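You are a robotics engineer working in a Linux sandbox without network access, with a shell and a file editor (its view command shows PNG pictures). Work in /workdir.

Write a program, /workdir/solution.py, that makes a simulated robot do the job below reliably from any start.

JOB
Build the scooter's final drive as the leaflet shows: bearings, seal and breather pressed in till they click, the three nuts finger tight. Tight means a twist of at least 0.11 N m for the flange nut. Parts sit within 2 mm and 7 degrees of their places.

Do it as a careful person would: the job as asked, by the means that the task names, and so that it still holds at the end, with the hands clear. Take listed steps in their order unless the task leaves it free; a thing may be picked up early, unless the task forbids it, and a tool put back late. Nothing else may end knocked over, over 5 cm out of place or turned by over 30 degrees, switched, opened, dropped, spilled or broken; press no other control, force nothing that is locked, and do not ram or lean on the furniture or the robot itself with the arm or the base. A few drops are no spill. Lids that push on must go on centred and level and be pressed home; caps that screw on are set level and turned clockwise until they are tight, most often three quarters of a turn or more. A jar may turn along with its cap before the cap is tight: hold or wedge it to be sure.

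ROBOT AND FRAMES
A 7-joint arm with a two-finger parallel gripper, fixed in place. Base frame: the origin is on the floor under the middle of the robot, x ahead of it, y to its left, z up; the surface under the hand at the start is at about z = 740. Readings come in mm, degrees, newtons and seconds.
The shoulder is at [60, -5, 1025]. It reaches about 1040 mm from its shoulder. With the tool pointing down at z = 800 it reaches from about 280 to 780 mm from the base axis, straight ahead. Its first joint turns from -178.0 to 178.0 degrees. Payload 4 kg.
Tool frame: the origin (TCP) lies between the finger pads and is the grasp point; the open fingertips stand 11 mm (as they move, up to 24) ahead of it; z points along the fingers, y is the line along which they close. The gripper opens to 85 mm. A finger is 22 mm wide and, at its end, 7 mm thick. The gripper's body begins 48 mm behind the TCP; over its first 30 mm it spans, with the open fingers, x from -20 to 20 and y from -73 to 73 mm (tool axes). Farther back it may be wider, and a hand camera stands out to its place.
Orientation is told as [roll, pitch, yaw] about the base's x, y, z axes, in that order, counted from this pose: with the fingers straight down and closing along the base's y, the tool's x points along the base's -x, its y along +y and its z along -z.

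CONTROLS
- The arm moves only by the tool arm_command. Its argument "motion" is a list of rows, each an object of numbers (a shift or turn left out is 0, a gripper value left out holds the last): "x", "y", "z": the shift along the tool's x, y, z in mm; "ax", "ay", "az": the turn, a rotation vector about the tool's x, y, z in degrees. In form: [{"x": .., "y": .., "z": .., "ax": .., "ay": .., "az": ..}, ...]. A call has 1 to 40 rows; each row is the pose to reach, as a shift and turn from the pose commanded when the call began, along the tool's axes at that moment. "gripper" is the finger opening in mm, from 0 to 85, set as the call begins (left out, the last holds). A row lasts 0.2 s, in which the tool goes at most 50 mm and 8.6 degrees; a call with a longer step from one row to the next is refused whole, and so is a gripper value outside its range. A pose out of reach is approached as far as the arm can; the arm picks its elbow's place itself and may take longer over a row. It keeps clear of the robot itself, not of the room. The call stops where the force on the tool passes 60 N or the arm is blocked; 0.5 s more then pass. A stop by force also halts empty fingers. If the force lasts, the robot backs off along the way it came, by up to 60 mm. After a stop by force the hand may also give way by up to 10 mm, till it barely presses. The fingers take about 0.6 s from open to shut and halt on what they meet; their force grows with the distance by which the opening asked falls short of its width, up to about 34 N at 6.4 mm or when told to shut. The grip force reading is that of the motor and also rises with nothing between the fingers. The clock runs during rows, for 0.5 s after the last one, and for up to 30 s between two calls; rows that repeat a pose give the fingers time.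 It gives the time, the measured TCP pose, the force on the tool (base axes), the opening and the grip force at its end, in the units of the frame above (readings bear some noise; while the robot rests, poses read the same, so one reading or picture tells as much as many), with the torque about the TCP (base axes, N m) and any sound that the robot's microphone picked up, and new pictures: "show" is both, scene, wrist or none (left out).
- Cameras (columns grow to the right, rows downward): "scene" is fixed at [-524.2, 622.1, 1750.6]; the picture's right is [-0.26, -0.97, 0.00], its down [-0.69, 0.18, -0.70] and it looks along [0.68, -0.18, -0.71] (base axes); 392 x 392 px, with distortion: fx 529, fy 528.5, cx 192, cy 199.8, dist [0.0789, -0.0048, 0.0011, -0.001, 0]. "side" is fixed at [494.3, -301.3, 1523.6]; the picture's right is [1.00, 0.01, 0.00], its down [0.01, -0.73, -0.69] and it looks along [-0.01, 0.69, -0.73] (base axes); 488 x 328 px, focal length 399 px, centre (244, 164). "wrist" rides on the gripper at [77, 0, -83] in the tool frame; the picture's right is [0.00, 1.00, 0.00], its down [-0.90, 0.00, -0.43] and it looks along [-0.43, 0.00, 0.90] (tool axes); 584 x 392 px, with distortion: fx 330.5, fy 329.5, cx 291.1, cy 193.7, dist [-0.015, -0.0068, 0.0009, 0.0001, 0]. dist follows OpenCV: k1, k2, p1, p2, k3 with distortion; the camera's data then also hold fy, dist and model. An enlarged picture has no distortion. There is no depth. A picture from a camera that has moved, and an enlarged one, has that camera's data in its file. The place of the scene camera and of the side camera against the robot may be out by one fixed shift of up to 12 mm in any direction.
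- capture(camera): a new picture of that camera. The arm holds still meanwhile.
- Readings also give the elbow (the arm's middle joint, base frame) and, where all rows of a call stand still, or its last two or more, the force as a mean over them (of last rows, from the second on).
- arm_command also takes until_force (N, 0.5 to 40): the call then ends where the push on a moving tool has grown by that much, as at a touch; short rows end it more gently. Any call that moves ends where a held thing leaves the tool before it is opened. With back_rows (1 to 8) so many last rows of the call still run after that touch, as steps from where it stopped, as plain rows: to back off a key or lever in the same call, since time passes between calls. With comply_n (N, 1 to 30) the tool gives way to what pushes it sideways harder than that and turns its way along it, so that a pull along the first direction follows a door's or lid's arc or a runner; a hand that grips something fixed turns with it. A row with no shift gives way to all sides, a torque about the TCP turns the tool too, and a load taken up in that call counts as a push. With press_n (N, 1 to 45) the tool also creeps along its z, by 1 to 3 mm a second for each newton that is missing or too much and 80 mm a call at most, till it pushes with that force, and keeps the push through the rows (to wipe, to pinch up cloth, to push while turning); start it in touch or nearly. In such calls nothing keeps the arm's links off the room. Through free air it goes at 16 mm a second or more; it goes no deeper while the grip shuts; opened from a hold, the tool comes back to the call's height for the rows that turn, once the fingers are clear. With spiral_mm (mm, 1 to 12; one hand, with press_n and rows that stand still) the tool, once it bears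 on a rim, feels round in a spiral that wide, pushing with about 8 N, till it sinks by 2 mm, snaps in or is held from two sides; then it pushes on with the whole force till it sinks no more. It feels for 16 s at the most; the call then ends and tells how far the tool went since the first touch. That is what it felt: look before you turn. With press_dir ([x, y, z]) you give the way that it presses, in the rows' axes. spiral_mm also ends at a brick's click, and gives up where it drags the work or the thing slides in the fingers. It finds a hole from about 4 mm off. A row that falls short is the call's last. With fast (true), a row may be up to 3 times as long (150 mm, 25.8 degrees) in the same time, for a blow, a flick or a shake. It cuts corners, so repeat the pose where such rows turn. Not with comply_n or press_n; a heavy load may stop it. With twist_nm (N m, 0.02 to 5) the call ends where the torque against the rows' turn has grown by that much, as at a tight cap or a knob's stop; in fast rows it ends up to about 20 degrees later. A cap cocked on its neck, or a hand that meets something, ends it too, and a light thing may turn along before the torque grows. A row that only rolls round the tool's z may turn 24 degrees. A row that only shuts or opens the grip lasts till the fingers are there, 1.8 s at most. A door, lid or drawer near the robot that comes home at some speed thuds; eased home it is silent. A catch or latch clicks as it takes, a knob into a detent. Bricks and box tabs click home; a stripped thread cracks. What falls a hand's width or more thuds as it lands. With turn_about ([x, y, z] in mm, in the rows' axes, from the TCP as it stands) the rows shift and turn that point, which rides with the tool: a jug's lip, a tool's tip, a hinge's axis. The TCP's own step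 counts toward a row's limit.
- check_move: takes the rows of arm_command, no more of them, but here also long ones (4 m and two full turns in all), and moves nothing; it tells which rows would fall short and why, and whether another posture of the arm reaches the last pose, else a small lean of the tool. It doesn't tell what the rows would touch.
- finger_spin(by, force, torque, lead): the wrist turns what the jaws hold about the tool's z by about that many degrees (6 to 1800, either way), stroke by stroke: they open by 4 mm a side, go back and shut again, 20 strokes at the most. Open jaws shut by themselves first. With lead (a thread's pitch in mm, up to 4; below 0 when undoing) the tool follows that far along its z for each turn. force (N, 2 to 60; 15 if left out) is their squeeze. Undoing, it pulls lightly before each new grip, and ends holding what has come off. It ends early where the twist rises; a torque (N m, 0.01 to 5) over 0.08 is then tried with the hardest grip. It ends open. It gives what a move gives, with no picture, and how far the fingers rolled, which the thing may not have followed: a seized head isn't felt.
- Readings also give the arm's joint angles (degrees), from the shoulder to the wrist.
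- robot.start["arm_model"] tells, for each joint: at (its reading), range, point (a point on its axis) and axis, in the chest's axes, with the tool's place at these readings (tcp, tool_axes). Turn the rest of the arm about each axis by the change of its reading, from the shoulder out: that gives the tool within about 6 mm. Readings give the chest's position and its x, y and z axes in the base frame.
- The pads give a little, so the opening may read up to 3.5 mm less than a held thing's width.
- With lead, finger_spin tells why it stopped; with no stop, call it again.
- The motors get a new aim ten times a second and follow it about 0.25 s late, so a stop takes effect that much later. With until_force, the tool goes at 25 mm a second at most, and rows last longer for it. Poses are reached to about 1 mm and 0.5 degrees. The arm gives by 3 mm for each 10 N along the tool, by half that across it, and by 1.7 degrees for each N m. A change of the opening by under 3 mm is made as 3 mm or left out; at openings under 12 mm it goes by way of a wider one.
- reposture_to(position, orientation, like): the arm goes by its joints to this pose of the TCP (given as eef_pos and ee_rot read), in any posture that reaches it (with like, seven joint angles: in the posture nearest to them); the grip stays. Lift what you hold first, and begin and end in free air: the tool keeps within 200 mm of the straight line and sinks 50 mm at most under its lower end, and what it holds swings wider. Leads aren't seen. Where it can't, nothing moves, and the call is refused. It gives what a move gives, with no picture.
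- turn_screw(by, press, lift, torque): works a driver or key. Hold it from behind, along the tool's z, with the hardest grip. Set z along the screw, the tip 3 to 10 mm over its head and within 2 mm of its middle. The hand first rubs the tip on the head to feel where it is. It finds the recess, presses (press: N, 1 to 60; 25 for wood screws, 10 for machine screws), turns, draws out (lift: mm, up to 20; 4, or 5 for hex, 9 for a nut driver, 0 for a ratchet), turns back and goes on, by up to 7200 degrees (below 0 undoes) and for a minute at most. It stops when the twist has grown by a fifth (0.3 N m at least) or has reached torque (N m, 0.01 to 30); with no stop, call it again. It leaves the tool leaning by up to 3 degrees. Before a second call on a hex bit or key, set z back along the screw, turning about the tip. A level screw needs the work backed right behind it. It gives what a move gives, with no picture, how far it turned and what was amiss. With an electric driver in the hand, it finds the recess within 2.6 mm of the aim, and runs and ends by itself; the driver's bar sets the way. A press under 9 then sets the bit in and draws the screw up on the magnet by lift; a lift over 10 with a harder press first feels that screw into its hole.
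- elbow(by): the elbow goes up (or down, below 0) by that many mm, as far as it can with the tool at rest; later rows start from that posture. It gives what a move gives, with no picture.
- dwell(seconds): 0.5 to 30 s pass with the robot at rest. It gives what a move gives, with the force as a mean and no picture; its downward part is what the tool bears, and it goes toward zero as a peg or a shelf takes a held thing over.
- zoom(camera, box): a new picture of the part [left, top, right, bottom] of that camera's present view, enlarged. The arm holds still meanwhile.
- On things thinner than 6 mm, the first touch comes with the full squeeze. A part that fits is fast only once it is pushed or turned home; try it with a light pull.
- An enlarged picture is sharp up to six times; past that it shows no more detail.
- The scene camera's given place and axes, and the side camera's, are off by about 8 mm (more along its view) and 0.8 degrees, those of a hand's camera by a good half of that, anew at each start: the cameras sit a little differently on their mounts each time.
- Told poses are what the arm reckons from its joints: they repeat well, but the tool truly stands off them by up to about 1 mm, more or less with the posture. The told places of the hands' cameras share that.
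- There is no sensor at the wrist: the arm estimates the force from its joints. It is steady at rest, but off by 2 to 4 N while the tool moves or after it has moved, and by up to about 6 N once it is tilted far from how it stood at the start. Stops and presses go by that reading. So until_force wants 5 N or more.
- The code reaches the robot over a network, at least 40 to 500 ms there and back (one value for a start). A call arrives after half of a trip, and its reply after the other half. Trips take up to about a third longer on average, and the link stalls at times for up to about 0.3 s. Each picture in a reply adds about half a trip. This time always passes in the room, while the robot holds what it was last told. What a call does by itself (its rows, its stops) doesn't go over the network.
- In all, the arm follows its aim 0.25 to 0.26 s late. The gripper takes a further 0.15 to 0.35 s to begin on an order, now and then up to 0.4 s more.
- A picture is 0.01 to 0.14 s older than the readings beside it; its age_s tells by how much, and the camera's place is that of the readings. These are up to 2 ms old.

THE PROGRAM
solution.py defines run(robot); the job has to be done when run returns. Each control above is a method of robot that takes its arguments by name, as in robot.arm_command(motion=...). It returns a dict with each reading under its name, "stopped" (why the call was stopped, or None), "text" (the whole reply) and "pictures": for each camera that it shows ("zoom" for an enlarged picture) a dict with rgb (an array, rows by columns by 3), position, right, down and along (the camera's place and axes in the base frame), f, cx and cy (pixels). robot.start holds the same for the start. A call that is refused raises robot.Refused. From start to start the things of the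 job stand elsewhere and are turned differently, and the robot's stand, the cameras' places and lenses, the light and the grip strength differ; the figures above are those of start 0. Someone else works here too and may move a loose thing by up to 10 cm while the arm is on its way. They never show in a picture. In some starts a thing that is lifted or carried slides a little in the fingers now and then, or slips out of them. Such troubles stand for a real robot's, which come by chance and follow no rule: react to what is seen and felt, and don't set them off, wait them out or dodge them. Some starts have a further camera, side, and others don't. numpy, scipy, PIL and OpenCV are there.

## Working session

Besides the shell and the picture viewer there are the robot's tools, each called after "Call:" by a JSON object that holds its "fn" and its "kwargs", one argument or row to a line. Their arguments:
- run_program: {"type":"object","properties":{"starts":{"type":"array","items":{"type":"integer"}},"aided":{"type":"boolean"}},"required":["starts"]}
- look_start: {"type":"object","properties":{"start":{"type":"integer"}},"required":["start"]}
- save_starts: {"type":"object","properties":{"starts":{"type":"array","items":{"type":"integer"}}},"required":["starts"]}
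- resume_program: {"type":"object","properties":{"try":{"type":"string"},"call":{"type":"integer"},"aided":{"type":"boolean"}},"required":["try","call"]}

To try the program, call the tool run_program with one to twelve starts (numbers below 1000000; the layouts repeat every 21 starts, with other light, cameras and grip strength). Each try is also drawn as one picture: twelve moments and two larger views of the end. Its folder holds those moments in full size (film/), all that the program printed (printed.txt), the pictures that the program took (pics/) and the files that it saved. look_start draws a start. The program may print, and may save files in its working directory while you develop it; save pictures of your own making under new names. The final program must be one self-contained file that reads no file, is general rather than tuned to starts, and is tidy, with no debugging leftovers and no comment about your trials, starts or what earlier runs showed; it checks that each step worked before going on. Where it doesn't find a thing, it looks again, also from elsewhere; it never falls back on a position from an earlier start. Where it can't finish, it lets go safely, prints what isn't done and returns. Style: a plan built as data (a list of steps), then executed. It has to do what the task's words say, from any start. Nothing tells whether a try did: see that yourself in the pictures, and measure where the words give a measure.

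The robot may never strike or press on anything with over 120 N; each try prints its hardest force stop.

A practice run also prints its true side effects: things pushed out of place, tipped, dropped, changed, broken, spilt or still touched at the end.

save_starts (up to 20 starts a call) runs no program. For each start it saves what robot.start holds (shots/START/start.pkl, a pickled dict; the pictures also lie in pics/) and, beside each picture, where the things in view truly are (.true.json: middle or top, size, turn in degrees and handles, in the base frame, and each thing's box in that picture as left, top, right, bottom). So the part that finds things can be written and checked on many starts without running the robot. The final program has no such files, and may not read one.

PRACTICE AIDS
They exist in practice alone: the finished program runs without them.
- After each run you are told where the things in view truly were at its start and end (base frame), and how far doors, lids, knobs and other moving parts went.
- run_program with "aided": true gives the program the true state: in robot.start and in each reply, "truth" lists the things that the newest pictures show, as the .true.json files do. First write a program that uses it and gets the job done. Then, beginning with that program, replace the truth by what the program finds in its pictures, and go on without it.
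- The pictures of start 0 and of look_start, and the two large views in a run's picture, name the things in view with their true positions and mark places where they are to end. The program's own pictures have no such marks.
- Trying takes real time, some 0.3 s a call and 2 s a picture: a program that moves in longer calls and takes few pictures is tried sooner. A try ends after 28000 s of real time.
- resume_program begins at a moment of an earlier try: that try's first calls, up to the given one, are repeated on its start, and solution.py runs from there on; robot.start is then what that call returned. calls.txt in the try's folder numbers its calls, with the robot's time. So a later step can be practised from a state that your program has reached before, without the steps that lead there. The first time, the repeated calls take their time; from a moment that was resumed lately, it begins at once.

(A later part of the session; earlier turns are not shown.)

```bash
cd /workdir && cat runs/031_start84/printed.txt | tail -40 && wc -l dev/*.py && cat dev/job.py
```

```text
Mishap with the small gear: the part slipped out of the fingers.
Mishap with the washer: the part slipped out of the fingers.
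Mishap with the washer: the fingers missed the washer.
Mishap with the washer: the fingers missed the washer.
Mishap with the washer: the fingers missed the washer.
Mishap with the washer: the fingers missed the washer.
Mishap with the washer: the fingers missed the washer.
Mishap with the washer: the fingers missed the washer.
Mishap with the washer: the fingers missed the washer.
Mishap with the washer: the fingers missed the washer.
Mishap with the washer: the fingers missed the washer.
Mishap with the washer: the fingers missed the washer.
Mishap with the washer: the part slipped out of the fingers.
Stopped because the part slipped out of the fingers. Not done: washer, first dowel, second dowel, gasket, cover, first nut, second nut, third nut, seal, breather.
   211 dev/arm.py
    24 dev/ba0.py
    23 dev/ba1.py
    24 dev/ba2.py
    18 dev/ba3.py
    57 dev/base.py
     9 dev/build.py
    19 dev/dist.py
    89 dev/efit.py
     8 dev/endv.py
    15 dev/ev.py
    32 dev/exp1.py
    50 dev/exp2.py
    39 dev/exp3.py
    11 dev/gal.py
    27 dev/geo.py
   952 dev/job.py
  2028 dev/lib.py
    11 dev/lint.py
    51 dev/m2.py
    15 dev/mont.py
     2 dev/noscrew.py
    94 dev/rec.py
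    25 dev/rs.py
    21 dev/show.py
    30 dev/side.py
    12 dev/t1.py
    13 dev/t10.py
    23 dev/t11.py
    35 dev/t12.py
    29 dev/t13.py
    27 dev/t14.py
     8 dev/t15.py
    15 dev/t16.py
    37 dev/t17.py
    15 dev/t18.py
    23 dev/t19.py
    23 dev/t2.py
    10 dev/t20.py
    18 dev/t21.py
     9 dev/t22.py
    18 dev/t23.py
    23 dev/t24.py
    28 dev/t25.py
    25 dev/t26.py
    14 dev/t27.py
    23 dev/t28.py
    26 dev/t29.py
     8 dev/t3.py
    18 dev/t30.py
    10 dev/t31.py
    15 dev/t32.py
    11 dev/t33.py
    26 dev/t34.py
    20 dev/t35.py
    26 dev/t36.py
    10 dev/t37.py
    24 dev/t38.py
     8 dev/t39.py
    25 dev/t4.py
    10 dev/t40.py
     9 dev/t41.py
     5 dev/t42.py
    11 dev/t5.py
    11 dev/t6.py
    27 dev/t7.py
    16 dev/t8.py
    25 dev/t9.py
    18 dev/tools.py
   865 dev/vision.py
     7 dev/x1.py
    19 dev/x2.py
    23 dev/x3.py
    27 dev/x4.py
    19 dev/x5.py
    24 dev/x6.py
    13 dev/x7.py
    19 dev/z1.py
  5688 total


# ---------------------------------------------------------------- the job

TABLE_Z = 740.8
TABLE, MAT, RIM, RACK = 0.0, 4.2, 9.5, 11.1  # levels over the bench top
CLEAR, NEAR = 110.0, 520.0  # a height that clears all parts, and a range that the arm reaches in any pose
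PITCH = 1.25
TRIES = 12
LEAN_TO_TAKE, LEAN_TO_SET = 46.0, 60.0
PLATE = np.stack(np.meshgrid(range(-100, 101, 5), range(-65, 66, 5), 11.2), -1).reshape(-1, 3)


@dataclass(frozen=True)
class Grip:
    """How a kind of part is held: the width gripped, the fingertips' height over its foot, the spots (x, y, yaw)
    to grip at, the levels that it may stand on, and by how much the fingers are told to close beyond its width."""
    width: float
    tips: float
    spots: tuple = tuple((0, 0, yaw) for yaw in range(0, 360, 15))
    aside: float = 0.0
    floors: tuple = (MAT, TABLE)
    squeeze: float = 85.0


def both_ways(*spots):
    return tuple((x, y, yaw + turn) for x, y, yaw in spots for turn in (0, 180))


GRIPS = {
    "cover": Grip(22, 45),
    "gasket": Grip(16, -5, spots=both_ways((10, -43.55, -4.6)), floors=(RACK, MAT, TABLE), squeeze=0.9),
    "large gear": Grip(23, 11.5),
    "small gear": Grip(23, 11),
    "bearing": Grip(35, 2.2),
    "input shaft": Grip(14.7, 36.8),
    "nut": Grip(14, 3.5, spots=tuple((0, 0, yaw) for yaw in range(0, 360, 60))),
    "breather": Grip(15, 4),
    "collar": Grip(22, 1.2),
    "output shaft": Grip(14.7, 48),
    "countershaft": Grip(14.7, 29),
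    "washer": Grip(28, -5.3, floors=(RACK, MAT, TABLE), squeeze=4),
    "seal": Grip(28, 1.2, squeeze=3.5),
    "dowel": Grip(8, 12, aside=3),
}
FALLEN_GRIPS = {
    "cover": [GRIPS["cover"]],
    "gasket": [GRIPS["gasket"], Grip(17, -5, spots=both_ways((-24.2, 37.5, 18.2))),
               Grip(20.4, -5, spots=both_ways((-74, 0, 90), (64, 41, -28), (64, -41, 28)))],
}


@dataclass(frozen=True)
class Step:
    """One part to fit. Its foot ends at place (case frame). The heights are counted from there: it starts
    to engage at entry, is let go at release, and stays at rest until the finish brings it home.
    It is lowered with up to push newtons. A gear's teeth go between those of its mate."""
    name: str
    kind: str
    place: tuple
    entry: float
    release: float = 0.0
    rest: float = 0.0
    finish: str = "settle"
    push: float = 10.0
    mate: str = None

    @property
    def engaged(self):
        """The height under which the part is well on its way in."""
        return max(min(self.entry - 5, 22), max(self.release, self.rest) + 2.5)


PLAN = [
    Step("wide-end bearing", "bearing", (42, 0, 17), 7, release=5, rest=2, finish="press"),
    Step("middle bearing", "bearing", (-2, 0, 17), 7, release=5, rest=2, finish="press"),
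    Step("narrow-end bearing", "bearing", (-42, 0, 17), 10, release=10, rest=2, finish="press"),
    Step("countershaft", "countershaft", (-2, 0, 17.3), 10.7),
    Step("output shaft", "output shaft", (42, 0, 17.5), 10.5),
    Step("large gear", "large gear", (42, 0, 30.7), 67.5, mate="countershaft"),
    Step("collar", "collar", (42, 0, 51), 47),
    Step("input shaft", "input shaft", (-42, 0, 17.7), 11.5),
    Step("small gear", "small gear", (-2, 0, 42.2), 26, mate="input shaft"),
    Step("washer", "washer", (-2, 0, 57.7), 10, release=2),
    Step("first dowel", "dowel", (*DOWEL_HOLES[0], 17.5), 10.5),
    Step("second dowel", "dowel", (*DOWEL_HOLES[1], 17.5), 10.5),
    Step("gasket", "gasket", (0, 0, 28), 58, release=30.5, finish="leave"),
    Step("cover", "cover", (0, 0, 29.5), 68.5, push=18),
    Step("first nut", "nut", (*STUDS[0], 72), 14, rest=7, finish="screw"),
    Step("second nut", "nut", (*STUDS[1], 72), 14, rest=7, finish="screw"),
    Step("third nut", "nut", (*STUDS[2], 72), 14, rest=7, finish="screw"),
    Step("seal", "seal", (42, 0, 71.5), 26.5, release=4, rest=2, finish="press"),
    Step("breather", "breather", (*NIPPLE, 72), 8, rest=4, finish="press", push=18),
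]


class Part:
    def __init__(self, kind, pose):
        self.kind, self.shape, self.pose = kind, SHAPES[kind], pose

    @property
    def point(self):
        return self.pose[:3, 3]

    @property
    def middle(self):
        return apply(self.pose, self.shape.height / 2 * UP)

    @property
    def size(self):
        return max(self.shape.radius, self.shape.height / 2)

    @property
    def solids(self):
        return self.shape.solids_at(self.pose)

    def seen_in(self, view):
        return (view.match(self.shape, self.pose)[0] > 0.62 * self.shape.usual
                and view.has_colour(self.shape, self.pose))


def solids_of(parts):
    return np.vstack([np.zeros((0, 6))] + [part.solids for part in parts])


def grasp_pose(grip, spot, lean, aside=0.0):
    """The hand's pose in the part's frame: the pads' lowest corners are grip.tips above its foot."""
    along = np.clip(grip.aside + aside - min(7.5, lean / 3), -7.5, 7.5)
    height = grip.tips + (11 + along) * np.sin(np.radians(lean))
    return hand_pose((*spot[:2], height), spot[2], lean) @ pose_of((-along, 0, -tip_reach(grip.width)))


def cross_grasps(shape, pose):
    """Poses of the hand that take a tumbled part across a diameter, each with the width taken and a penalty."""
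    for (*_, radius, foot, top), yaw, pitch in itertools.product(shape.solids, range(0, 360, 15), range(0, 360, 5)):
        level = (foot + top) / 2 + max(0, (top - foot) / 2 - 1.5) * np.cos(np.radians(pitch))
        hand, pad = pose @ hand_pose(level * UP, yaw, pitch), np.array([[radius + 1, 0, level]])
        if lean_of(hand) <= LEAN_TO_TAKE and reachable(hand) and not within(pad, shape.solids)[0]:
            for aside, depth in itertools.product((0, -7, 7), (9, 5, 2.5)):
                yield (hand @ pose_of((aside, 0, depth - tip_reach(2 * radius))), 2 * radius,
                       abs(aside) / 14 + (9 - depth) / 8)


def usual_grasps(grips, pose, home):
    """The same for the cover or the gasket, held so that it can be set down at home. Earlier grips are better."""
    for rank, grip in enumerate(grips):
        for spot, lean in itertools.product(grip.spots, range(0, 46, 9)):
            grasp = grasp_pose(grip, spot, lean)
            if lean_of(pose @ grasp) <= LEAN_TO_TAKE and reachable(pose @ grasp) and reachable(home @ grasp):
                yield pose @ grasp, grip.width, 1.5 * rank + lean / 20


def unrest(shape, tilt):
    """A penalty for setting a part down so tilted: it flops upright, lies on its side or goes on its head."""
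    return np.interp(tilt, [0, 0.9 * shape.tipping_angle, shape.tipping_angle, 90, 96], [0, 2, 4, 3.5, 6])


def spots_round(point):
    """Spots on the bench to search for a part that fell at the point, the nearest first."""
    steps = list(itertools.product(range(-3, 4), repeat=2)) @ (180 * heading(bearing_of(point) + np.array([0, 60])))
    return [point + step for step in sorted(steps, key=norm) if norm(step) < 500 and 330 < range_of(point + step) < 950]


def bearing_of_mats(picture):
    """The bearing of the blue mats in a fixed camera's picture, or None."""
    hsv = cv2.cvtColor(np.ascontiguousarray(picture["rgb"], np.uint8), cv2.COLOR_RGB2HSV)
    rows, columns = np.nonzero(cv2.inRange(hsv, (98, 85, 60), (120, 255, 255)))
    rays = (np.outer(columns - picture["cx"], picture["right"]) + np.outer(rows - picture["cy"], picture["down"])
            + picture["f"] * np.array(picture["along"]))
    eye = np.array(picture["position"])
    spots = (eye + rays * (TABLE_Z - eye[2]) / rays[:, 2:] - SHOULDER)[:, :2]
    spots = spots[abs(norm(spots, axis=1) - 575) < 225]
    if len(spots) < 500:
        return None
    return float(np.percentile(np.degrees(np.arctan2(spots[:, 1], spots[:, 0])), [5, 95]).mean())


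class Job:
    """Loose parts are known in the base frame, built ones in the case's, the held one in the hand's."""

    def __init__(self, robot):
        self.robot, self.arm = robot, Arm(robot)
        self.case = self.leaflet = None
        self.loose, self.built, self.colours, self.bumps = [], {}, {}, []
        self.held = self.placed = self.taken_from = self.lost_near = None
        self.under, self.offset, self.rims = 24.0, np.zeros(3), np.zeros((0, 3))

    # ---- what is known of the scene

    @property
    def floor(self):
        return TABLE_Z if self.case is None else self.case[2, 3]

    def assembly(self):
        return [Part("case", self.case)] + [Part(p.kind, self.case @ p.pose) for p in self.built.values()]

    def missing(self, kind):
        """How many parts of the kind the plan needs beyond the known ones."""
        needed = sum(step.kind == kind and step.name not in self.built for step in PLAN)
        return needed - sum(part.kind == kind for part in self.loose)

    def obstacles(self, near, reach=130):
        parts = self.assembly() + self.loose + ([] if self.leaflet is None else [Part("leaflet", self.leaflet)])
        points = np.vstack([apply(part.pose, part.shape.skin) for part in parts]
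                           + [apply(self.case, PLATE), self.rims] + self.bumps)
        return points[norm(points[:, :2] - near[:2], axis=1) < reach]

    def note_bump(self):
        """Keep in mind that something is in the way where the fingertips are."""
        self.bumps += [apply(self.arm.measured, (x, side * (self.arm.opening / 2 + 4), tip_reach(self.arm.opening)))
                       for x in (-8, 0, 8) for side in (-1, 1)]

    def note_trays(self, part, view):
        """Keep in mind that what shows blue beside a part on the bare bench is a tray with a raised rim."""
        ticks = np.arange(-part.size - 20, part.size + 20, 1.5)
        cells = np.stack(np.meshgrid(ticks, ticks, RIM), -1).reshape(-1, 3)
        cells = part.point + cells[norm(cells[:, :2], axis=1) > part.shape.radius]
        cells = cells[view.shows(cells)]
        self.rims = cells[tinted(view.read(view.smooth, cells), "blue")]

    def note_colour(self, part, view):
        """Keep the colours in which the part shows, to know it by if it should fall."""
        if part.kind in TUMBLED:
            colours = view.read(view.smooth, apply(part.pose, TUMBLED[part.kind].body))
            if len(colours) > 50:
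                self.colours[part.kind] = colours

    def look(self, points, margin):
        view = self.arm.look_at(points, margin)
        view.solids = solids_of(self.assembly()[1:])
        return view

    def on_case(self, part):
        return bool((abs(apply(inv(self.case), part.point)[:2]) < (100, 65)).all())

    # ---- getting about

    def aloft(self, pose, under=24.0):
        """The pose at the height where a thing that hangs so far under the TCP clears all parts."""
        return shifted(pose, (self.floor + CLEAR + under - pose[2, 3]) * UP)

    def travel(self, goal, under=24.0, **options):
        """Up, across at the nearer of the two ranges, and down. The fingers move only once they are up."""
        here, there = polar(self.arm.pose), polar(goal)
        height = self.floor + CLEAR + under
        way = []
        if abs(here[0] - there[0]) > 0.5 or norm(np.delete(here - there, 2)) > 8:
            if here[2] < height - 2:
                here[2] = height
                way.append(from_polar(*here))
                if options:
                    self.arm.move(way.pop())
            if max(stretch(from_polar(*between)) for between in np.linspace(here, there, 9)) > ARM_SPAN + 10:
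                way += [from_polar(end[0], NEAR, max(end[2], height), *end[3:]) for end in (here, there)]
            elif abs(here[1] - there[1]) > 40 and abs(here[0] - there[0]) > 5:
                near, far = (there, here) if there[1] < here[1] else (here, there)
                way.append(from_polar(far[0], near[1], max(near[2], height), *near[3:]))
            if there[2] < height - 2:
                there[2] = height
                way.append(from_polar(*there))
        self.arm.move(*way, goal, **options)

    def lean_over(self, goal, **options):
        """Travel to a pose in which the hand leans, turning the wrist first while it is upright."""
        bearing, _, _, twist, *_ = polar(goal)
        self.travel(self.aloft(from_polar(bearing, NEAR, 0, twist), self.under), self.under, **options)
        self.travel(goal, self.under)

    def unwind(self):
        """Draw the hand in and up as far as it goes, and bring the joints back to their usual posture."""
        bearing, _, _, twist, *_ = polar(self.arm.pose)
        with suppress(Shortfall):
            self.travel(from_polar(bearing, NEAR, self.floor + 260, twist), self.under)
        with suppress(Trouble):
            self.arm.go_home(bearing)

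    def station(self, bearing, distance=587.0):
        """A high pose from which the camera looks straight down."""
< truncated lines 372-731 >
...m.pose @ self.held.pose)
        view = self.look([part.middle, apply(self.case, step.place)], max(45, part.size))
        solids, view.solids = view.solids, view.solids[:0]
        self.check_hold(view, doubt)
        view.solids = np.vstack([solids, part.shape.solids_at(view.hand @ self.held.pose)])
        if not self.check_case(view):
            self.find_case_again()
            raise Trouble("the gear case is no longer where it was")
        if step.kind == "nut":
            self.sight_stud(step, view)

    def place_of(self, step, yaw=0.0, height=0.0):
        """The pose of a part that stands so high over its place."""
        return self.case @ pose_of(step.place + self.offset + height * UP, yaw)

    def hand_at(self, step, yaw, height):
        return self.place_of(step, yaw, height) @ inv(self.held.pose)

    def height_of(self, step, pose):
        return (inv(self.place_of(step)) @ pose)[2, 3]

    def lower(self, step, yaw, start):
        """Go down to the release height or to a touch; tell how high over its place the part then is."""
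        self.arm.move(self.hand_at(step, yaw, start), self.hand_at(step, yaw, step.release or -3),
                      until_force=step.push)
        return self.height_of(step, self.arm.measured @ self.held.pose)

    def thread(self, step):
        """Lower the gasket onto the studs in stages, as long as no eye catches; tell the height reached."""
        arm, shape = self.arm, self.held.shape
        arm.move(self.hand_at(step, 0, step.entry + 2))
        self.aim(step)
        for height in (step.entry - 4, step.entry - 14):
            arm.move(self.hand_at(step, 0, height), stride=6)
            view = arm.look_at(self.place_of(step, 0, height)[:3, 3], shape.radius)
            pose = fit([view], shape, view.hand @ self.held.pose, (1, 1, 2, 5, 5, 2), reaches=(4, 3, 2, 1, 0.6))
            self.held.pose = inv(view.hand) @ pose
            if np.ptp(STUDS @ pose[2, :2]) > 2.2:
                arm.lift(step.entry + 3 - height, stride=6)
                self.put_back()
                raise Trouble("the gasket catches on a stud")
        return self.lower(step, 0, height - 3)

    def mesh(self, step, yaw, height):
        """Turn a gear that has come to rest on its mate's teeth till it goes between them."""
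        for turn in np.array([1, -2, 3]) * self.held.shape.period / 4:
            if height > 2.5:
                yaw += turn
                height = self.lower(step, yaw, height + 1.5)
        return yaw, height

    def place(self, step):
        """Bring the held part to its place and let it go there."""
        arm, yaw = self.arm, self.plan_placing(step, self.held, self.under)[1]
        headroom = 15 if step.kind == "nut" else 0
        self.travel(self.aloft(self.hand_at(step, yaw, 0), self.under + headroom), self.under)
        self.aim(step)
        for attempt in range(4):
            arm.move(self.hand_at(step, yaw, step.entry + 5), stride=20)
            self.aim(step, doubt=attempt > 0)
            height = self.thread(step) if step.kind == "gasket" else self.lower(step, yaw, step.entry + 2)
            if step.mate and height < step.engaged:
                yaw, height = self.mesh(step, yaw, height)
            if height < step.engaged:
                arm.move(self.hand_at(step, yaw, height + 0.3))
                self.placed = self.let_go()
                return
            arm.lift(5, stride=10)
        self.put_back()
        raise Trouble(f"the {step.kind} doesn't go in")

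    # ---- checking and finishing

    def measure(self, step, views, highest):
        """The pose, at or straight over its place, in which the pictures show the placed part best."""
        shape = self.placed.shape
        home = self.place_of(step, yaw_of(inv(self.case) @ self.placed.pose))
        shifts = np.outer(np.arange(-1.6, highest, 0.4), UP)
        turns = np.arange(12) * shape.period / 12 if 0 < shape.period < 360 else [0]
        scores = np.array([sum(view.match(shape, home @ pose_of(yaw=turn), shifts, 0.4) for view in views)
                           for turn in turns])
        turn, shift = np.unravel_index(scores.argmax(), scores.shape)
        return fit(views, shape, shifted(home @ pose_of(yaw=turns[turn]), shifts[shift]), (0.7, 0.7, 5, 1, 1, 5))

    def gauge(self, step):
        """Look at the placed part, if in doubt from two sides; tell how far it stands above its final height."""
        part, shape, views = self.placed, self.placed.shape, []
        top, margin = part.point + shape.height * UP, max(40, shape.radius + 12)
        for highest, least in ((step.rest + 4, 0.72), (step.entry + 5, 0.5)):
            twist = polar(self.arm.pose)[3]
            if views or norm(self.arm.pose[:3, 3] - top) > 170:
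                view = self.view_from(top, twist - np.copysign(80, twist), CLEAR + 34, margin)
            else:
                view = self.look(top, margin)
            solids, view.solids = view.solids, np.vstack([view.solids, part.solids])
            self.check_case(view)
            view.solids = solids_of(self.assembly()) if step.kind == "dowel" else solids
            views = [earlier for earlier in views if earlier.share(shape, part.pose) > 0.25] + [view]
            pose = self.measure(step, views, highest)
            height = self.height_of(step, pose)
            seen = np.mean([view.match(shape, pose, blur=0.4)[0] for view in views]) > least * shape.usual
            if step.kind == "gasket":
                seen = seen and view.has_colour(shape, pose)
            if seen and height < highest - 2.3:
                part.pose = self.place_of(step, yaw_of(inv(self.case) @ pose), height)
                return height
        self.placed, self.lost_near = None, part.point
        raise Trouble(f"the {step.kind} isn't in its place")

    def push_down(self, height, force=None):
        """Touch the placed part with the fingertips, either side of its bore, and push with the force."""
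        arm, part = self.arm, self.placed
        opening = 18.0 if part.shape.solids[:, 2].min() > 7 else 0.0
        spot, yaw = part.point + (part.shape.height + 24) * UP, hand_angles(arm.pose)[0]
        points = self.obstacles(spot)
        top = max((hand_pose(spot, yaw + turn) for turn in sorted(range(-90, 91, 15), key=abs)),
                  key=lambda pose: min(clearance(pose, opening, points), 1.5) - 0.1 * strain(pose))
        self.travel(shifted(top, 10 * UP), gripper=opening)
        arm.move(shifted(top, -(max(height, 0) + 5) * UP), until_force=9)
        if force:
            arm.press(force)
        arm.move(shifted(top, 13 * UP), gripper=GRIPS[part.kind].width + 8.0)

    def take_up_again(self, step):
        self.loose.append(self.placed)
        self.placed = None
        raise Trouble(f"the {step.kind} doesn't go down")

    def leave(self, step, height):
        """Nothing is to be done to a part that lies in its place."""
        if height > 3:
            self.take_up_again(step)

    def settle(self, step, height):
        """Nudge down a part that has hung up."""
        if height > 1.7:
            self.push_down(height)
            self.leave(step, self.gauge(step))

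    def press(self, step, height):
        """Push the part down till it clicks."""
        for force in (30, 40, 45):
            if not self.arm.clicked or height > 1.2:
                self.push_down(height, force)
                height = self.gauge(step)
        if height > (1.2 if self.arm.clicked else 0.5):
            self.take_up_again(step)

    def take_hold_of_nut(self):
        """Put the open fingers round two flats, with the wrist wound back."""
        arm, grip = self.arm, GRIPS["nut"]
        holds = [self.placed.pose @ grasp_pose(grip, spot, 0) for spot in grip.spots]
        hold = max(holds, key=lambda pose: wrap(polar(pose)[3] + 180 - MOST_TWIST))
        arm.move(shifted(hold, 22 * UP), gripper=23.0)
        arm.move(shifted(hold, 14 * UP), hold, until_force=7)
        if arm.measured[2, 3] > hold[2, 3] + 4:
            raise Trouble("the fingers met something on their way down to the nut")

    def run_down(self, angle):
        """Turn the nut by so many degrees, in long strokes with a light grip."""
        arm = self.arm
        while angle > 60:
            if polar(arm.pose)[3] < 0:
                arm.roll(-300, gripper=23.0)
            turn = min(angle, polar(arm.pose)[3] + MOST_TWIST)
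            arm.roll(turn, PITCH * turn / 360, gripper=11.0)
            angle -= turn
        arm.fingers(23)

    def tighten(self):
        """Turn the nut till the twist stops a fresh grip at once; tell whether it came to that."""
        for _ in range(10):
            stopped = self.arm.call("finger_spin", by=200, force=15, torque=0.2, lead=PITCH) or ""
            if "twist" in stopped and abs(self.arm.reply["fingers rolled"]) < 10:
                return True
        return False

    def screw(self, step, height):
        """Run the nut down its stud and tighten it by feel."""
        for _ in range(3):
            if height > 1.9:
                self.take_hold_of_nut()
                self.run_down((min(height, step.rest) - 0.8) / PITCH * 360)
                self.arm.lift(22)
                height = self.gauge(step)
        self.take_hold_of_nut()
        tight = self.tighten()
        self.arm.lift(22)
        self.arm.roll(self.arm.reply["joint angles"][6] / 3)
        self.arm.call("elbow", by=300)
        if self.gauge(step) > 1.2 or not tight:
            raise Trouble("the nut doesn't come tight on the cover")

    # ---- fallen parts

    def take_fallen(self, kind, pose, grasps):
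        """Grip a tumbled part in the best of the ways given; tell its pose in the hand and the width held."""
        arm, shape = self.arm, TUMBLED[kind]
        self.under = 24 + shape.size
        hand, width = self.plan_cross_grasp(shape, pose, grasps)
        start, *way = self.approach(shape, hand)
        self.lean_over(start, gripper=width + 9.0)
        arm.move(*way, until_force=7)
        if norm(arm.measured[:3, 3] - hand[:3, 3]) > 2.5:
            self.note_bump()
            arm.lift(min(1.5, shape.height / 4))
        self.grip(kind, width)
        return inv(arm.pose) @ pose, width

    def bring_back(self, kind, pose):
        """Carry a round part to the spot that it came from, turning it toward upright on the way."""
        arm, shape = self.arm, TUMBLED[kind]
        in_hand, width = self.take_fallen(kind, pose, cross_grasps(shape, pose))
        try:
            arm.lift(14, stride=5)
            goal = self.plan_setting_down(shape, in_hand, width)
            self.lean_over(shifted(goal, 25 * UP))
            arm.move(shifted(goal, 16 * UP), shifted(goal, -2.5 * UP), until_force=6)
            arm.fingers(width + 9)
            arm.lift(30, stride=10)
        finally:
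            arm.holding, self.lost_near = None, apply(arm.pose @ in_hand, shape.middle)

    def lay_back(self, kind, pose):
        """Lay the cover or the gasket down as it lay before."""
        in_hand = self.take_fallen(kind, pose, usual_grasps(FALLEN_GRIPS[kind], pose, self.taken_from))[0]
        self.held, self.lost_near = Part(kind, in_hand), None
        self.arm.lift(14, stride=5)
        self.put_back()

    def seek(self, step):
        """Look for a fallen part, close by and then farther round. Tell False if it has to be sought again."""
        point, pose = self.lost_near * (1, 1, 0) + (self.floor + 15) * UP, None
        if step.kind in self.colours:
            poses = (self.find_fallen(step.kind, spot) for spot in spots_round(point))
            pose = next((pose for pose in poses if pose is not None), None)
        self.lost_near = None
        if pose is None:
            self.take_stock(self.views_over(point))
            return True
        is_plate = isinstance(TUMBLED[step.kind], Plate)
        part = Part(step.kind, pose_of(pose[:3, 3], yaw_of(pose) if is_plate else 0))
        offset = (inv(self.place_of(step)) @ pose)[:3, 3]
        if tilt_of(pose) < 8 and norm(offset[:2]) < 2 and offset[2] < step.engaged:
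            self.placed = part
        elif is_plate:
            self.lost_near = part.point
            self.lay_back(step.kind, pose)
        elif tilt_of(pose) < 5 and part.point[2] < self.floor + MAT + 3 and not self.on_case(part):
            self.loose.append(part)
        else:
            self.lost_near = part.point
            self.bring_back(step.kind, pose)
        return self.lost_near is None

    # ---- the steps

    def get_clear(self):
        """Rise after a mishap, and note where a part has fallen."""
        if self.held and not self.arm.holding:
            self.held, self.lost_near, self.under = None, apply(self.arm.pose, self.held.middle), self.under + 25
        if not self.held and self.arm.reply["gripper_force"] > 2:
            self.arm.fingers(min(self.arm.opening + 8, 85))
        with suppress(Shortfall):
            self.travel(self.aloft(self.arm.pose, self.under), self.under)

    def do(self, step):
        """Fit one part and see that it sits. After a mishap the step is taken up from where it stands."""
        self.offset, self.arm.clicked, mishap = np.zeros(3), False, None
        for _ in range(TRIES):
            try:
                if mishap:
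                    self.get_clear()
                if self.lost_near is not None or isinstance(mishap, Shortfall):
                    self.unwind()
                if self.lost_near is not None and not self.seek(step):
                    continue
                if not (self.held or self.placed):
                    self.pick(step)
                if self.held:
                    self.place(step)
                getattr(self, step.finish)(step, self.gauge(step))
            except Lost:
                raise
            except MISHAPS as trouble:
                print(f"Mishap with the {step.name}: {trouble}.")
                mishap = trouble
            else:
                yaw = yaw_of(inv(self.case) @ self.placed.pose)
                self.built[step.name], self.placed = Part(step.kind, pose_of(step.place, yaw)), None
                return
        raise mishap

    def withdraw(self):
        """Set down what is still held and raise the hand clear."""
        try:
            if self.arm.holding:
                self.put_back()
            if self.case is not None:
                self.get_clear()
                self.travel(self.station(bearing_of(self.case[:3, 3])))
        except Trouble as trouble:
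            print(f"The hand could not withdraw: {trouble}.")


def run(robot):
    job = Job(robot)
    try:
        job.get_ready()
        for step in PLAN:
            job.do(step)
    except MISHAPS as trouble:
        left = ", ".join(step.name for step in PLAN if step.name not in job.built)
        print(f"Stopped because {trouble}. Not done: {left}.")
    job.withdraw()
```

View /workdir/pics/t.png

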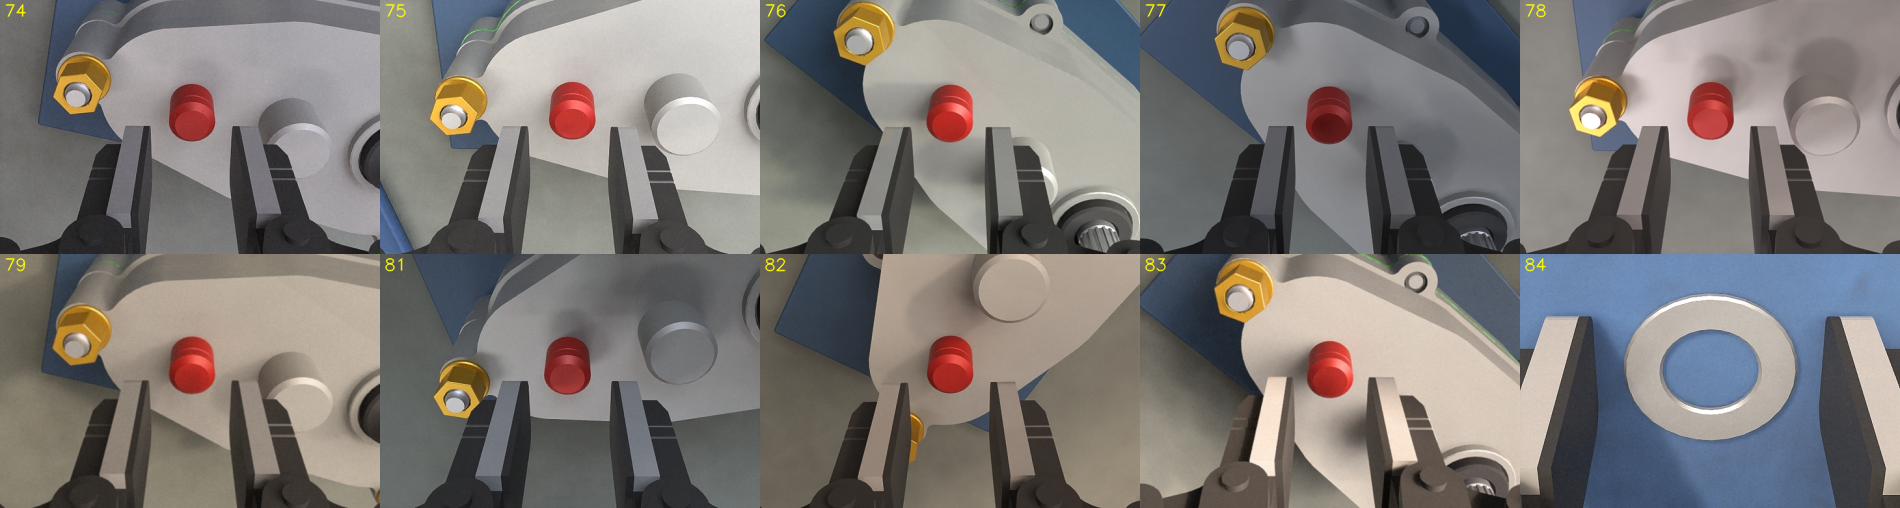

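```bash
cd /workdir && sed -n 270,640p dev/job.py
```

```text
        """Draw the hand in and up as far as it goes, and bring the joints back to their usual posture."""
        bearing, _, _, twist, *_ = polar(self.arm.pose)
        with suppress(Shortfall):
            self.travel(from_polar(bearing, NEAR, self.floor + 260, twist), self.under)
        with suppress(Trouble):
            self.arm.go_home(bearing)

    def station(self, bearing, distance=587.0):
        """A high pose from which the camera looks straight down."""
        return from_polar(bearing, distance, self.floor + 371, 0, 25.5)

    def view_from(self, point, twist, height, margin):
        """A picture of the point from the side on which that twist of the wrist puts the camera."""
        aside = 0.45 * (height + 84 - point[2] + self.floor) - 77
        spot = point + aside * heading(bearing_of(point) + twist)
        for distance in np.arange(range_of(spot), 0, -10):
            pose = from_polar(bearing_of(spot), distance, self.floor + height, twist)
            if reachable(pose):
                self.travel(pose)
                return self.look(point, margin)

    def hover_over(self, part):
        distance = range_of(part.point)
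        for lean in range(0, 50, 5):
            pose = from_polar(bearing_of(part.point) - np.degrees(45 / distance), distance - 45 - lean,
                              self.floor + CLEAR + 24, 0, lean)
            if reachable(pose):
                break
        self.travel(pose)

    # ---- finding things

    def find_case(self):
        arm, shape = self.arm, SHAPES["case"]
        guesses = (bearing_of_mats(picture) for name, picture in self.robot.start["pictures"].items()
                   if name != "wrist")
        first = next((guess for guess in guesses if guess is not None), bearing_of(arm.pose[:3, 3]))
        arm.go_home(first)
        for turn in (0, 25, -25, 50, -50, 75, -75):
            arm.move(self.station(first + turn))
            found = detect([arm.picture((87, 60, 497, 335))], shape, [TABLE_Z], 1, ())
            if found and abs(range_of(found[0][:3, 3]) - 560) < 200:
                self.case = found[0]
                return
        raise Trouble("the gear case is nowhere to be seen")

    def calibrate(self):
        arm, centre = self.arm, self.case[:3, 3] + 33 * UP
        bearing, distance = bearing_of(centre), range_of(centre)
        stations = [from_polar(bearing, distance - 33, self.floor + 190, 0, 25.5)]
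        for twist, turn, nearer in ((-120, 0, -20), (-40, 3.5, 0), (40, -3.5, 0), (120, 0, 20)):
            stations.append(from_polar(bearing + turn, distance - nearer, self.floor + 160, twist))
        views = []
        for station in stations:
            arm.move(station)
            views.append(arm.look_at(centre, 85))
        arm.correction, self.case = calibrate(views, self.case)
        return min(view.match(SHAPES["case"], self.case)[0] for view in views) > 0.55

    def find_leaflet(self):
        bearing, shape = bearing_of(self.case[:3, 3]), SHAPES["leaflet"]
        self.travel(self.station(bearing))
        view = self.arm.picture((0, 0, *FRAME))
        pose = scan(view, shape, pose_of(self.case[:3, 3] + 150 * heading(bearing), bearing), 110, 28)
        pose = fit([view], shape, pose, (9, 9, 0, 0, 0, 5), reaches=(6, 3, 2))
        self.leaflet = pose if view.match(shape, pose)[0] > 0.6 else None

    def take_stock(self, views):
        """Look in the pictures for each part that the plan still needs and that isn't known."""
        for kind, grip in GRIPS.items():
            missing = self.missing(kind)
            if missing > 0:
                taken = solids_of(self.assembly() + self.loose)
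                for view in views:
                    view.solids = taken[taken[:, 5] > self.floor + 20]
                floors = [self.floor + level for level in grip.floors]
                for pose in detect(views, SHAPES[kind], floors, missing, taken):
                    self.loose.append(Part(kind, pose))
                    self.note_colour(self.loose[-1], max(views, key=lambda view: view.match(SHAPES[kind], pose)[0]))

    def survey(self, distance=587.0):
        views = []
        for turn in (22, 44, 0, -22, -44):
            self.travel(self.station(bearing_of(self.case[:3, 3]) + turn, distance), gripper=85.0)
            views += [self.arm.picture((116, top, 468, top + 236)) for top in (0, 156)]
        self.take_stock(views)

    def get_ready(self):
        """Find the case, calibrate the hand camera on it, and take stock of the bench."""
        for _ in range(3):
            self.case, self.arm.correction = None, np.eye(4)
            self.find_case()
            if self.calibrate():
                self.find_leaflet()
                self.survey()
                return
        raise Trouble("the views of the gear case don't agree")

    def views_over(self, point):
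        views = []
        for side in (-1, 1):
            distance = min(range_of(point) - 25, 740)
            self.travel(from_polar(bearing_of(point) + side * np.degrees(35 / distance), distance,
                                   self.floor + 230, 0, 25.5), gripper=85.0)
            views.append(self.arm.look_at(point, 140))
        return views

    def find_fallen(self, kind, point):
        """The pose of a part that lies any way up near the point, borne out by close pictures; or None."""
        shape, known = TUMBLED[kind], self.assembly() + self.loose
        scene = self.floor, solids_of(known)
        views = self.views_over(point) + [self.view_from(point, twist, 190, 100) for twist in (0, 120, -120)]
        table = likeness_table(self.colours[kind], views)
        for view in views:
            view.attune(table, known)
        for hint in find_tumbled(views, shape, boxes_round(point, shape, *scene), *scene)[:3]:
            if evidence(views, shape, hint) > 0.2:
                middle = apply(hint, shape.middle)
                height = max(CLEAR + 34, middle[2] - self.floor + shape.size + 24)
                close = [self.view_from(middle, twist, height, shape.size + 15) for twist in (-120, 0, 120)]
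                for view in close:
                    view.attune(table, known)
                close += views[:2]
                poses = find_tumbled(close, shape, [(middle, np.full(3, shape.size / 2))], *scene)
                pose = max(poses + [sharpen(close, shape, hint)], key=lambda pose: evidence(close, shape, pose))
                if evidence(close, shape, pose) > 0.5 * shape.usual:
                    return pose if isinstance(shape, Plate) else levelled(shape, pose)
        return None

    def check_case(self, view):
        """Bring the case's pose up to date; tell whether the picture shows it there."""
        target = self.built.get("cover", Part("case", np.eye(4)))
        pose = self.case @ target.pose
        pose = fit([view], target.shape, scan(view, target.shape, pose, 2), (2, 2, 0, 0, 0, 1))
        if view.match(target.shape, pose)[0] < 0.28:
            return False
        self.case = pose @ inv(target.pose)
        return True

    def find_case_again(self):
        target, bearing = self.built.get("cover", Part("case", np.eye(4))), bearing_of(self.case[:3, 3])
        for turn in (0, 8, -8):
            self.travel(self.station(bearing + turn), self.under)
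            view = self.arm.look_at(self.case[:3, 3], 200)
            for pose in detect([view], target.shape, [self.floor + target.point[2]], 1, ()):
                self.case = pose @ inv(target.pose)
                return

    def locate(self, part, view, reach, floors=()):
        """Bring a loose part's pose up to date from a close picture; a part that has gone is sought."""
        view.solids = solids_of(other for other in self.assembly() + self.loose if other is not part)
        shape, turn = part.shape, 3 if part.shape.period == 360 or reach < 5 else 180
        starts = [shifted(part.pose, (self.floor + level - part.point[2]) * UP) for level in floors]
        part.pose = best_of([view], shape, [fit([view], shape, scan(view, shape, start, reach, turn),
                                                (3, 3, 0, 0, 0, 10)) for start in starts or [part.pose]])
        if not part.seen_in(view):
            self.loose.remove(part)
            self.take_stock(self.views_over(part.point))
            self.loose = [other for other in self.loose
                          if other.kind != part.kind or norm(other.point - part.point) > 8]
            if self.missing(part.kind):
                self.lost_near = part.point
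            raise Trouble(f"the {part.kind} is no longer where it was")

    def settle_floor(self, part, views):
        """Tell from two pictures what the part stands on."""
        sight = views[-1].eye - apply(part.pose, part.shape.height * UP)
        choices = [fit(views, part.shape, shifted(part.pose, sight / sight[2] * (self.floor + level - part.point[2])),
                       (2, 2, 0, 0, 0, 3)) for level in GRIPS[part.kind].floors]
        part.pose = fit(views[-1:], part.shape, best_of(views, part.shape, choices, 0.15), (1, 1, 0, 0, 0, 3))

    # ---- planning

    def goal_yaws(self, step, part_yaw):
        """The turns of the part, in the case's frame, that suit this step."""
        period = SHAPES[step.kind].period
        if period == 360:
            return [0.0]
        if step.mate is None:
            return np.arange(0, 360, 15.0) + part_yaw
        mate = self.built[step.mate]
        toward = 0 if mate.point[0] > step.place[0] else 180
        phase = 0.5 - (yaw_of(mate.pose) - toward - 180) / mate.shape.period
        return toward + (phase + np.arange(round(360 / period))) * period

    def best_turn(self, held, frame, yaws, release, under):
        """Of the turns for setting a held part down in the frame, the best for the hand, after its merit."""
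        width, points = GRIPS[held.kind].width, self.obstacles(frame[:3, 3])
        options = []
        for yaw in yaws:
            hand = frame @ pose_of(yaw=yaw) @ inv(held.pose)
            room = min(clearance(shifted(hand, (release + rise) * UP), width + spare, points)
                       for rise, spare in ((4, 0), (4, 6), (20, 6)))
            options.append((min(room, 5) - strain(self.aloft(hand, under)), yaw))
        return max(options)

    def plan_placing(self, step, held, under):
        yaws = self.goal_yaws(step, yaw_of(held.pose))
        return self.best_turn(held, self.case @ pose_of(step.place), yaws, step.release, under)

    def plan_grasp(self, step, part):
        """The hand's pose in the part's frame, and how far the part then hangs under the TCP."""
        grip, points = GRIPS[part.kind], self.obstacles(part.point)
        options = []
        for spot, aside in itertools.product(grip.spots, (0,) if part.shape.period == 360 else (0, 6, -6)):
            for lean in range(0, 46, 3):
                grasp = grasp_pose(grip, spot, lean, aside)
                hand, under = part.pose @ grasp, max(24, grasp[2, 3])
                if reachable(hand) and reachable(self.aloft(hand, under)):
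                    room = min(clearance(shifted(hand, rise * UP), grip.width + 9, points) for rise in (3, 30, 80))
                    options.append((min(room, 4) - lean / 12 - abs(aside) / 4 - strain(hand), grasp, under))
                    if room > 3.5:
                        break
        if not options:
            raise Trouble(f"the {part.kind} is out of reach")
        options.sort(key=lambda option: -option[0])
        if part.shape.period == 360:
            options = options[:30]
            options.sort(key=lambda option: -option[0]
                         - self.plan_placing(step, Part(part.kind, inv(option[1])), option[2])[0])
        return options[0][1:]

    def strain_at(self, hand):
        """The greater strain of a pose of the hand and of the pose aloft from which it is reached."""
        return max(strain(hand), strain(self.aloft(hand, self.under)))

    def approach(self, shape, hand):
        """The last poses on the way to a tumbled part: straight down, then along the fingers."""
        before = hand @ pose_of((0, 0, -min(shape.size, 40) - 6))
        return [shifted(before, 60 * UP), shifted(before, 25 * UP), before, (before + hand) / 2, hand]

    def plan_cross_grasp(self, shape, pose, grasps):
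        """The hand's pose and the width for taking a tumbled part so that it can be turned toward upright."""
        skin = apply(pose, shape.skin)
        points, ground = np.vstack([self.obstacles(pose[:3, 3], 220), skin]), min(skin[:, 2].min(), self.floor + MAT)
        options = []
        for hand, width, penalty in grasps:
            left = tilt_of(FINGERS_DOWN @ inv(hand) @ pose) - LEAN_TO_TAKE
            options.append((-penalty - unrest(shape, left) - lean_of(hand) / 80 - self.strain_at(hand), hand, width))
        best = (-np.inf, None, None)
        for merit, hand, width in sorted(options, key=lambda option: -option[0]):
            if merit > best[0]:
                room = min(lowest(hand, width + 9) - ground,
                           *(clearance(step, width + 9, points) for step in self.approach(shape, hand)))
                merit -= np.interp(room, [-20, 0, 1, 3.5], [30, 10, 2.5, 0])
                best = max(best, (merit, hand, width), key=lambda option: option[0])
        if best[1] is None:
            raise Trouble("the fallen part is out of reach")
        return best[1:]

    def plan_setting_down(self, shape, in_hand, width):
        """The hand's pose that has a tumbled part on its old spot, as nearly upright as may be."""
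        spot, hanging = self.taken_from[:3, 3], FINGERS_DOWN @ in_hand
        points, hinge, options = self.obstacles(spot, 220), unit(np.cross(hanging[:3, 2], UP)), []
        for lean, yaw in itertools.product(np.linspace(0, min(LEAN_TO_SET, tilt_of(hanging)), 7), range(0, 360, 15)):
            hand = pose_of(yaw=yaw) @ nudged(FINGERS_DOWN, [0, 0, 0, *(lean * hinge)])
            pose = hand @ in_hand
            foot = apply(pose, shape.skin)[:, 2].min()
            drop = max(0, foot + 2 - lowest(hand, width + 9))
            hand = shifted(hand, spot - (*pose[:2, 3], foot - drop))
            room = min(clearance(shifted(hand, rise * UP), width + 9, points) for rise in (0, 25, 60))
            lengthwise = abs(pose[:3, 2] @ heading(bearing_of(spot)))
            options.append((np.interp(room, [0, 1, 4], [-10, -3, 0]) - unrest(shape, tilt_of(pose)) - drop / 12
                            - lengthwise - lean / 80 - self.strain_at(hand), hand))
        return max(options, key=lambda option: option[0])[1]

    # ---- handling parts

    def choose(self, step):
        """The part to take next: one that lies on the case, else the farthest."""
        for distance in (None, 587, 470, 690):
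            if distance:
                self.survey(distance)
            parts = [part for part in self.loose if part.kind == step.kind]
            if parts:
                return max(parts, key=lambda part: (self.on_case(part), range_of(part.point)))
        raise Lost(f"no {step.kind} is to be seen")

    def grip(self, kind, width):
        """Close the fingers on a part. They stop a little differently each time, so a slack grip is made anew."""
        for spare in np.arange(0, 1.3, 0.15):
            self.arm.fingers(max(0, width - GRIPS[kind].squeeze - spare))
            if self.arm.grips(width) and self.arm.reply["gripper_force"] > 1.6:
                self.arm.holding = width
                return
            slack = abs(self.arm.opening - width) < 1.8
            self.arm.fingers(width + 9)
            if not slack:
                break
        raise Trouble(f"the fingers missed the {kind}")

    def pick(self, step):
        arm, grip, part = self.arm, GRIPS[step.kind], self.choose(step)
        on_bench = not self.on_case(part)
        self.hover_over(part)
        first = arm.look_at(part.middle, part.size + 20)
        self.locate(part, first, 12, grip.floors if on_bench else ())
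        self.note_colour(part, first)
        if part.point[2] < self.floor + MAT / 2:
            self.note_trays(part, first)
        grasp, self.under = self.plan_grasp(step, part)
        rise = min(part.shape.height - grip.tips + 14, 40)
        self.travel(shifted(part.pose @ grasp, rise * UP), gripper=grip.width + 9.0)
        second = arm.look_at(part.middle, part.size + 8)
        self.locate(part, second, 4)
        if on_bench:
            self.settle_floor(part, [first, second])
        goal = part.pose @ grasp
        arm.move(shifted(goal, (rise - 6) * UP), goal, until_force=7)
        early = arm.measured[2, 3] - goal[2, 3]
        if early > max(2, 1 - grip.tips):
            self.note_bump()
            if grip.tips + early > part.shape.height - 2.5 or early > 6:
                raise Trouble(f"the fingers met something on their way down to the {part.kind}")
            arm.lift(0.7)
        third = arm.look_at(part.middle, part.size + 6)
        self.locate(part, third, 2)
        in_hand = inv(third.hand) @ part.pose
        in_hand[1, 3] -= (in_hand @ grasp)[1, 3]
        self.grip(part.kind, grip.width)
        self.loose.remove(part)
        self.held = Part(part.kind, in_hand)
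        if on_bench:
            self.taken_from = part.pose
        arm.lift(14, stride=5)

    def let_go(self):
        """Open the fingers and raise them clear of the part; tell where it was left."""
        grip, part = GRIPS[self.held.kind], Part(self.held.kind, self.arm.pose @ self.held.pose)
        self.held = None
        self.arm.fingers(max(grip.width, self.arm.opening) + 6)
        self.arm.lift(min(part.shape.height - grip.tips + 14, 40), stride=10)
        return part

    def put_back(self):
        """Set the held part down where it was taken from."""
        yaw = 0.0
        if abs(polar(self.taken_from @ inv(self.held.pose))[3]) > MOST_TWIST:
            yaw = self.best_turn(self.held, self.taken_from, range(0, 360, 15), 0, self.under)[1]
        hand = self.taken_from @ pose_of(yaw=yaw) @ inv(self.held.pose)
        self.travel(shifted(hand, 22 * UP), self.under)
        self.arm.move(shifted(hand, 16 * UP), hand, until_force=6)
        self.loose.append(self.let_go())

    def check_hold(self, view, doubt):
        """See how the held part sits: it may have slid a little along the fingers, or far, and turned."""
        shape, pose, axes = self.held.shape, view.hand @ self.held.pose, view.hand[:3, :3]
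        options = []
        for farthest, turns, handicap in ((6, [0], 0), (22, range(-12, 13, 2), 0.15)):
            slides = np.array([(0, y, z) for y in np.linspace(-1.2, 1.2, 7) for z in np.arange(-6, farthest, 0.4)])
            scores = np.array([view.match(shape, pose @ pose_of(yaw=turn), slides @ axes.T, 0.25, 300)
                               for turn in turns]) * (1 - 0.01 * abs(slides[:, 2]))
            turn, slide = np.unravel_index(scores.argmax(), scores.shape)
            found = fit([view], shape, shifted(pose @ pose_of(yaw=turns[turn]), axes @ slides[slide]),
                        (3 if doubt else 0.2, 1, 3, 0.1, 0.3, 3), axes)
            options.append((view.match(shape, found)[0] - handicap, found))
        self.held.pose = inv(view.hand) @ max(options, key=lambda option: option[0])[1]

    def sight_stud(self, step, view):
        """The cover has some play on the studs, so a nut is aimed at the stud itself."""
        shape, expected = SHAPES["stud"], self.case @ pose_of(step.place)
        if view.share(shape, expected) > 0.8:
            pose = fit([view], shape, scan(view, shape, expected, 1.5), (1, 1, 0, 0, 0, 0))
            if view.match(shape, pose)[0] > 0.45:
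                self.offset = (inv(expected) @ pose)[:3, 3]

    def aim(self, step, doubt=False):
        """Look at the held part and its place together."""
        part = Part(step.kind, self.arm.pose @ self.held.pose)
        view = self.look([part.middle, apply(self.case, step.place)], max(45, part.size))
        solids, view.solids = view.solids, view.solids[:0]
```

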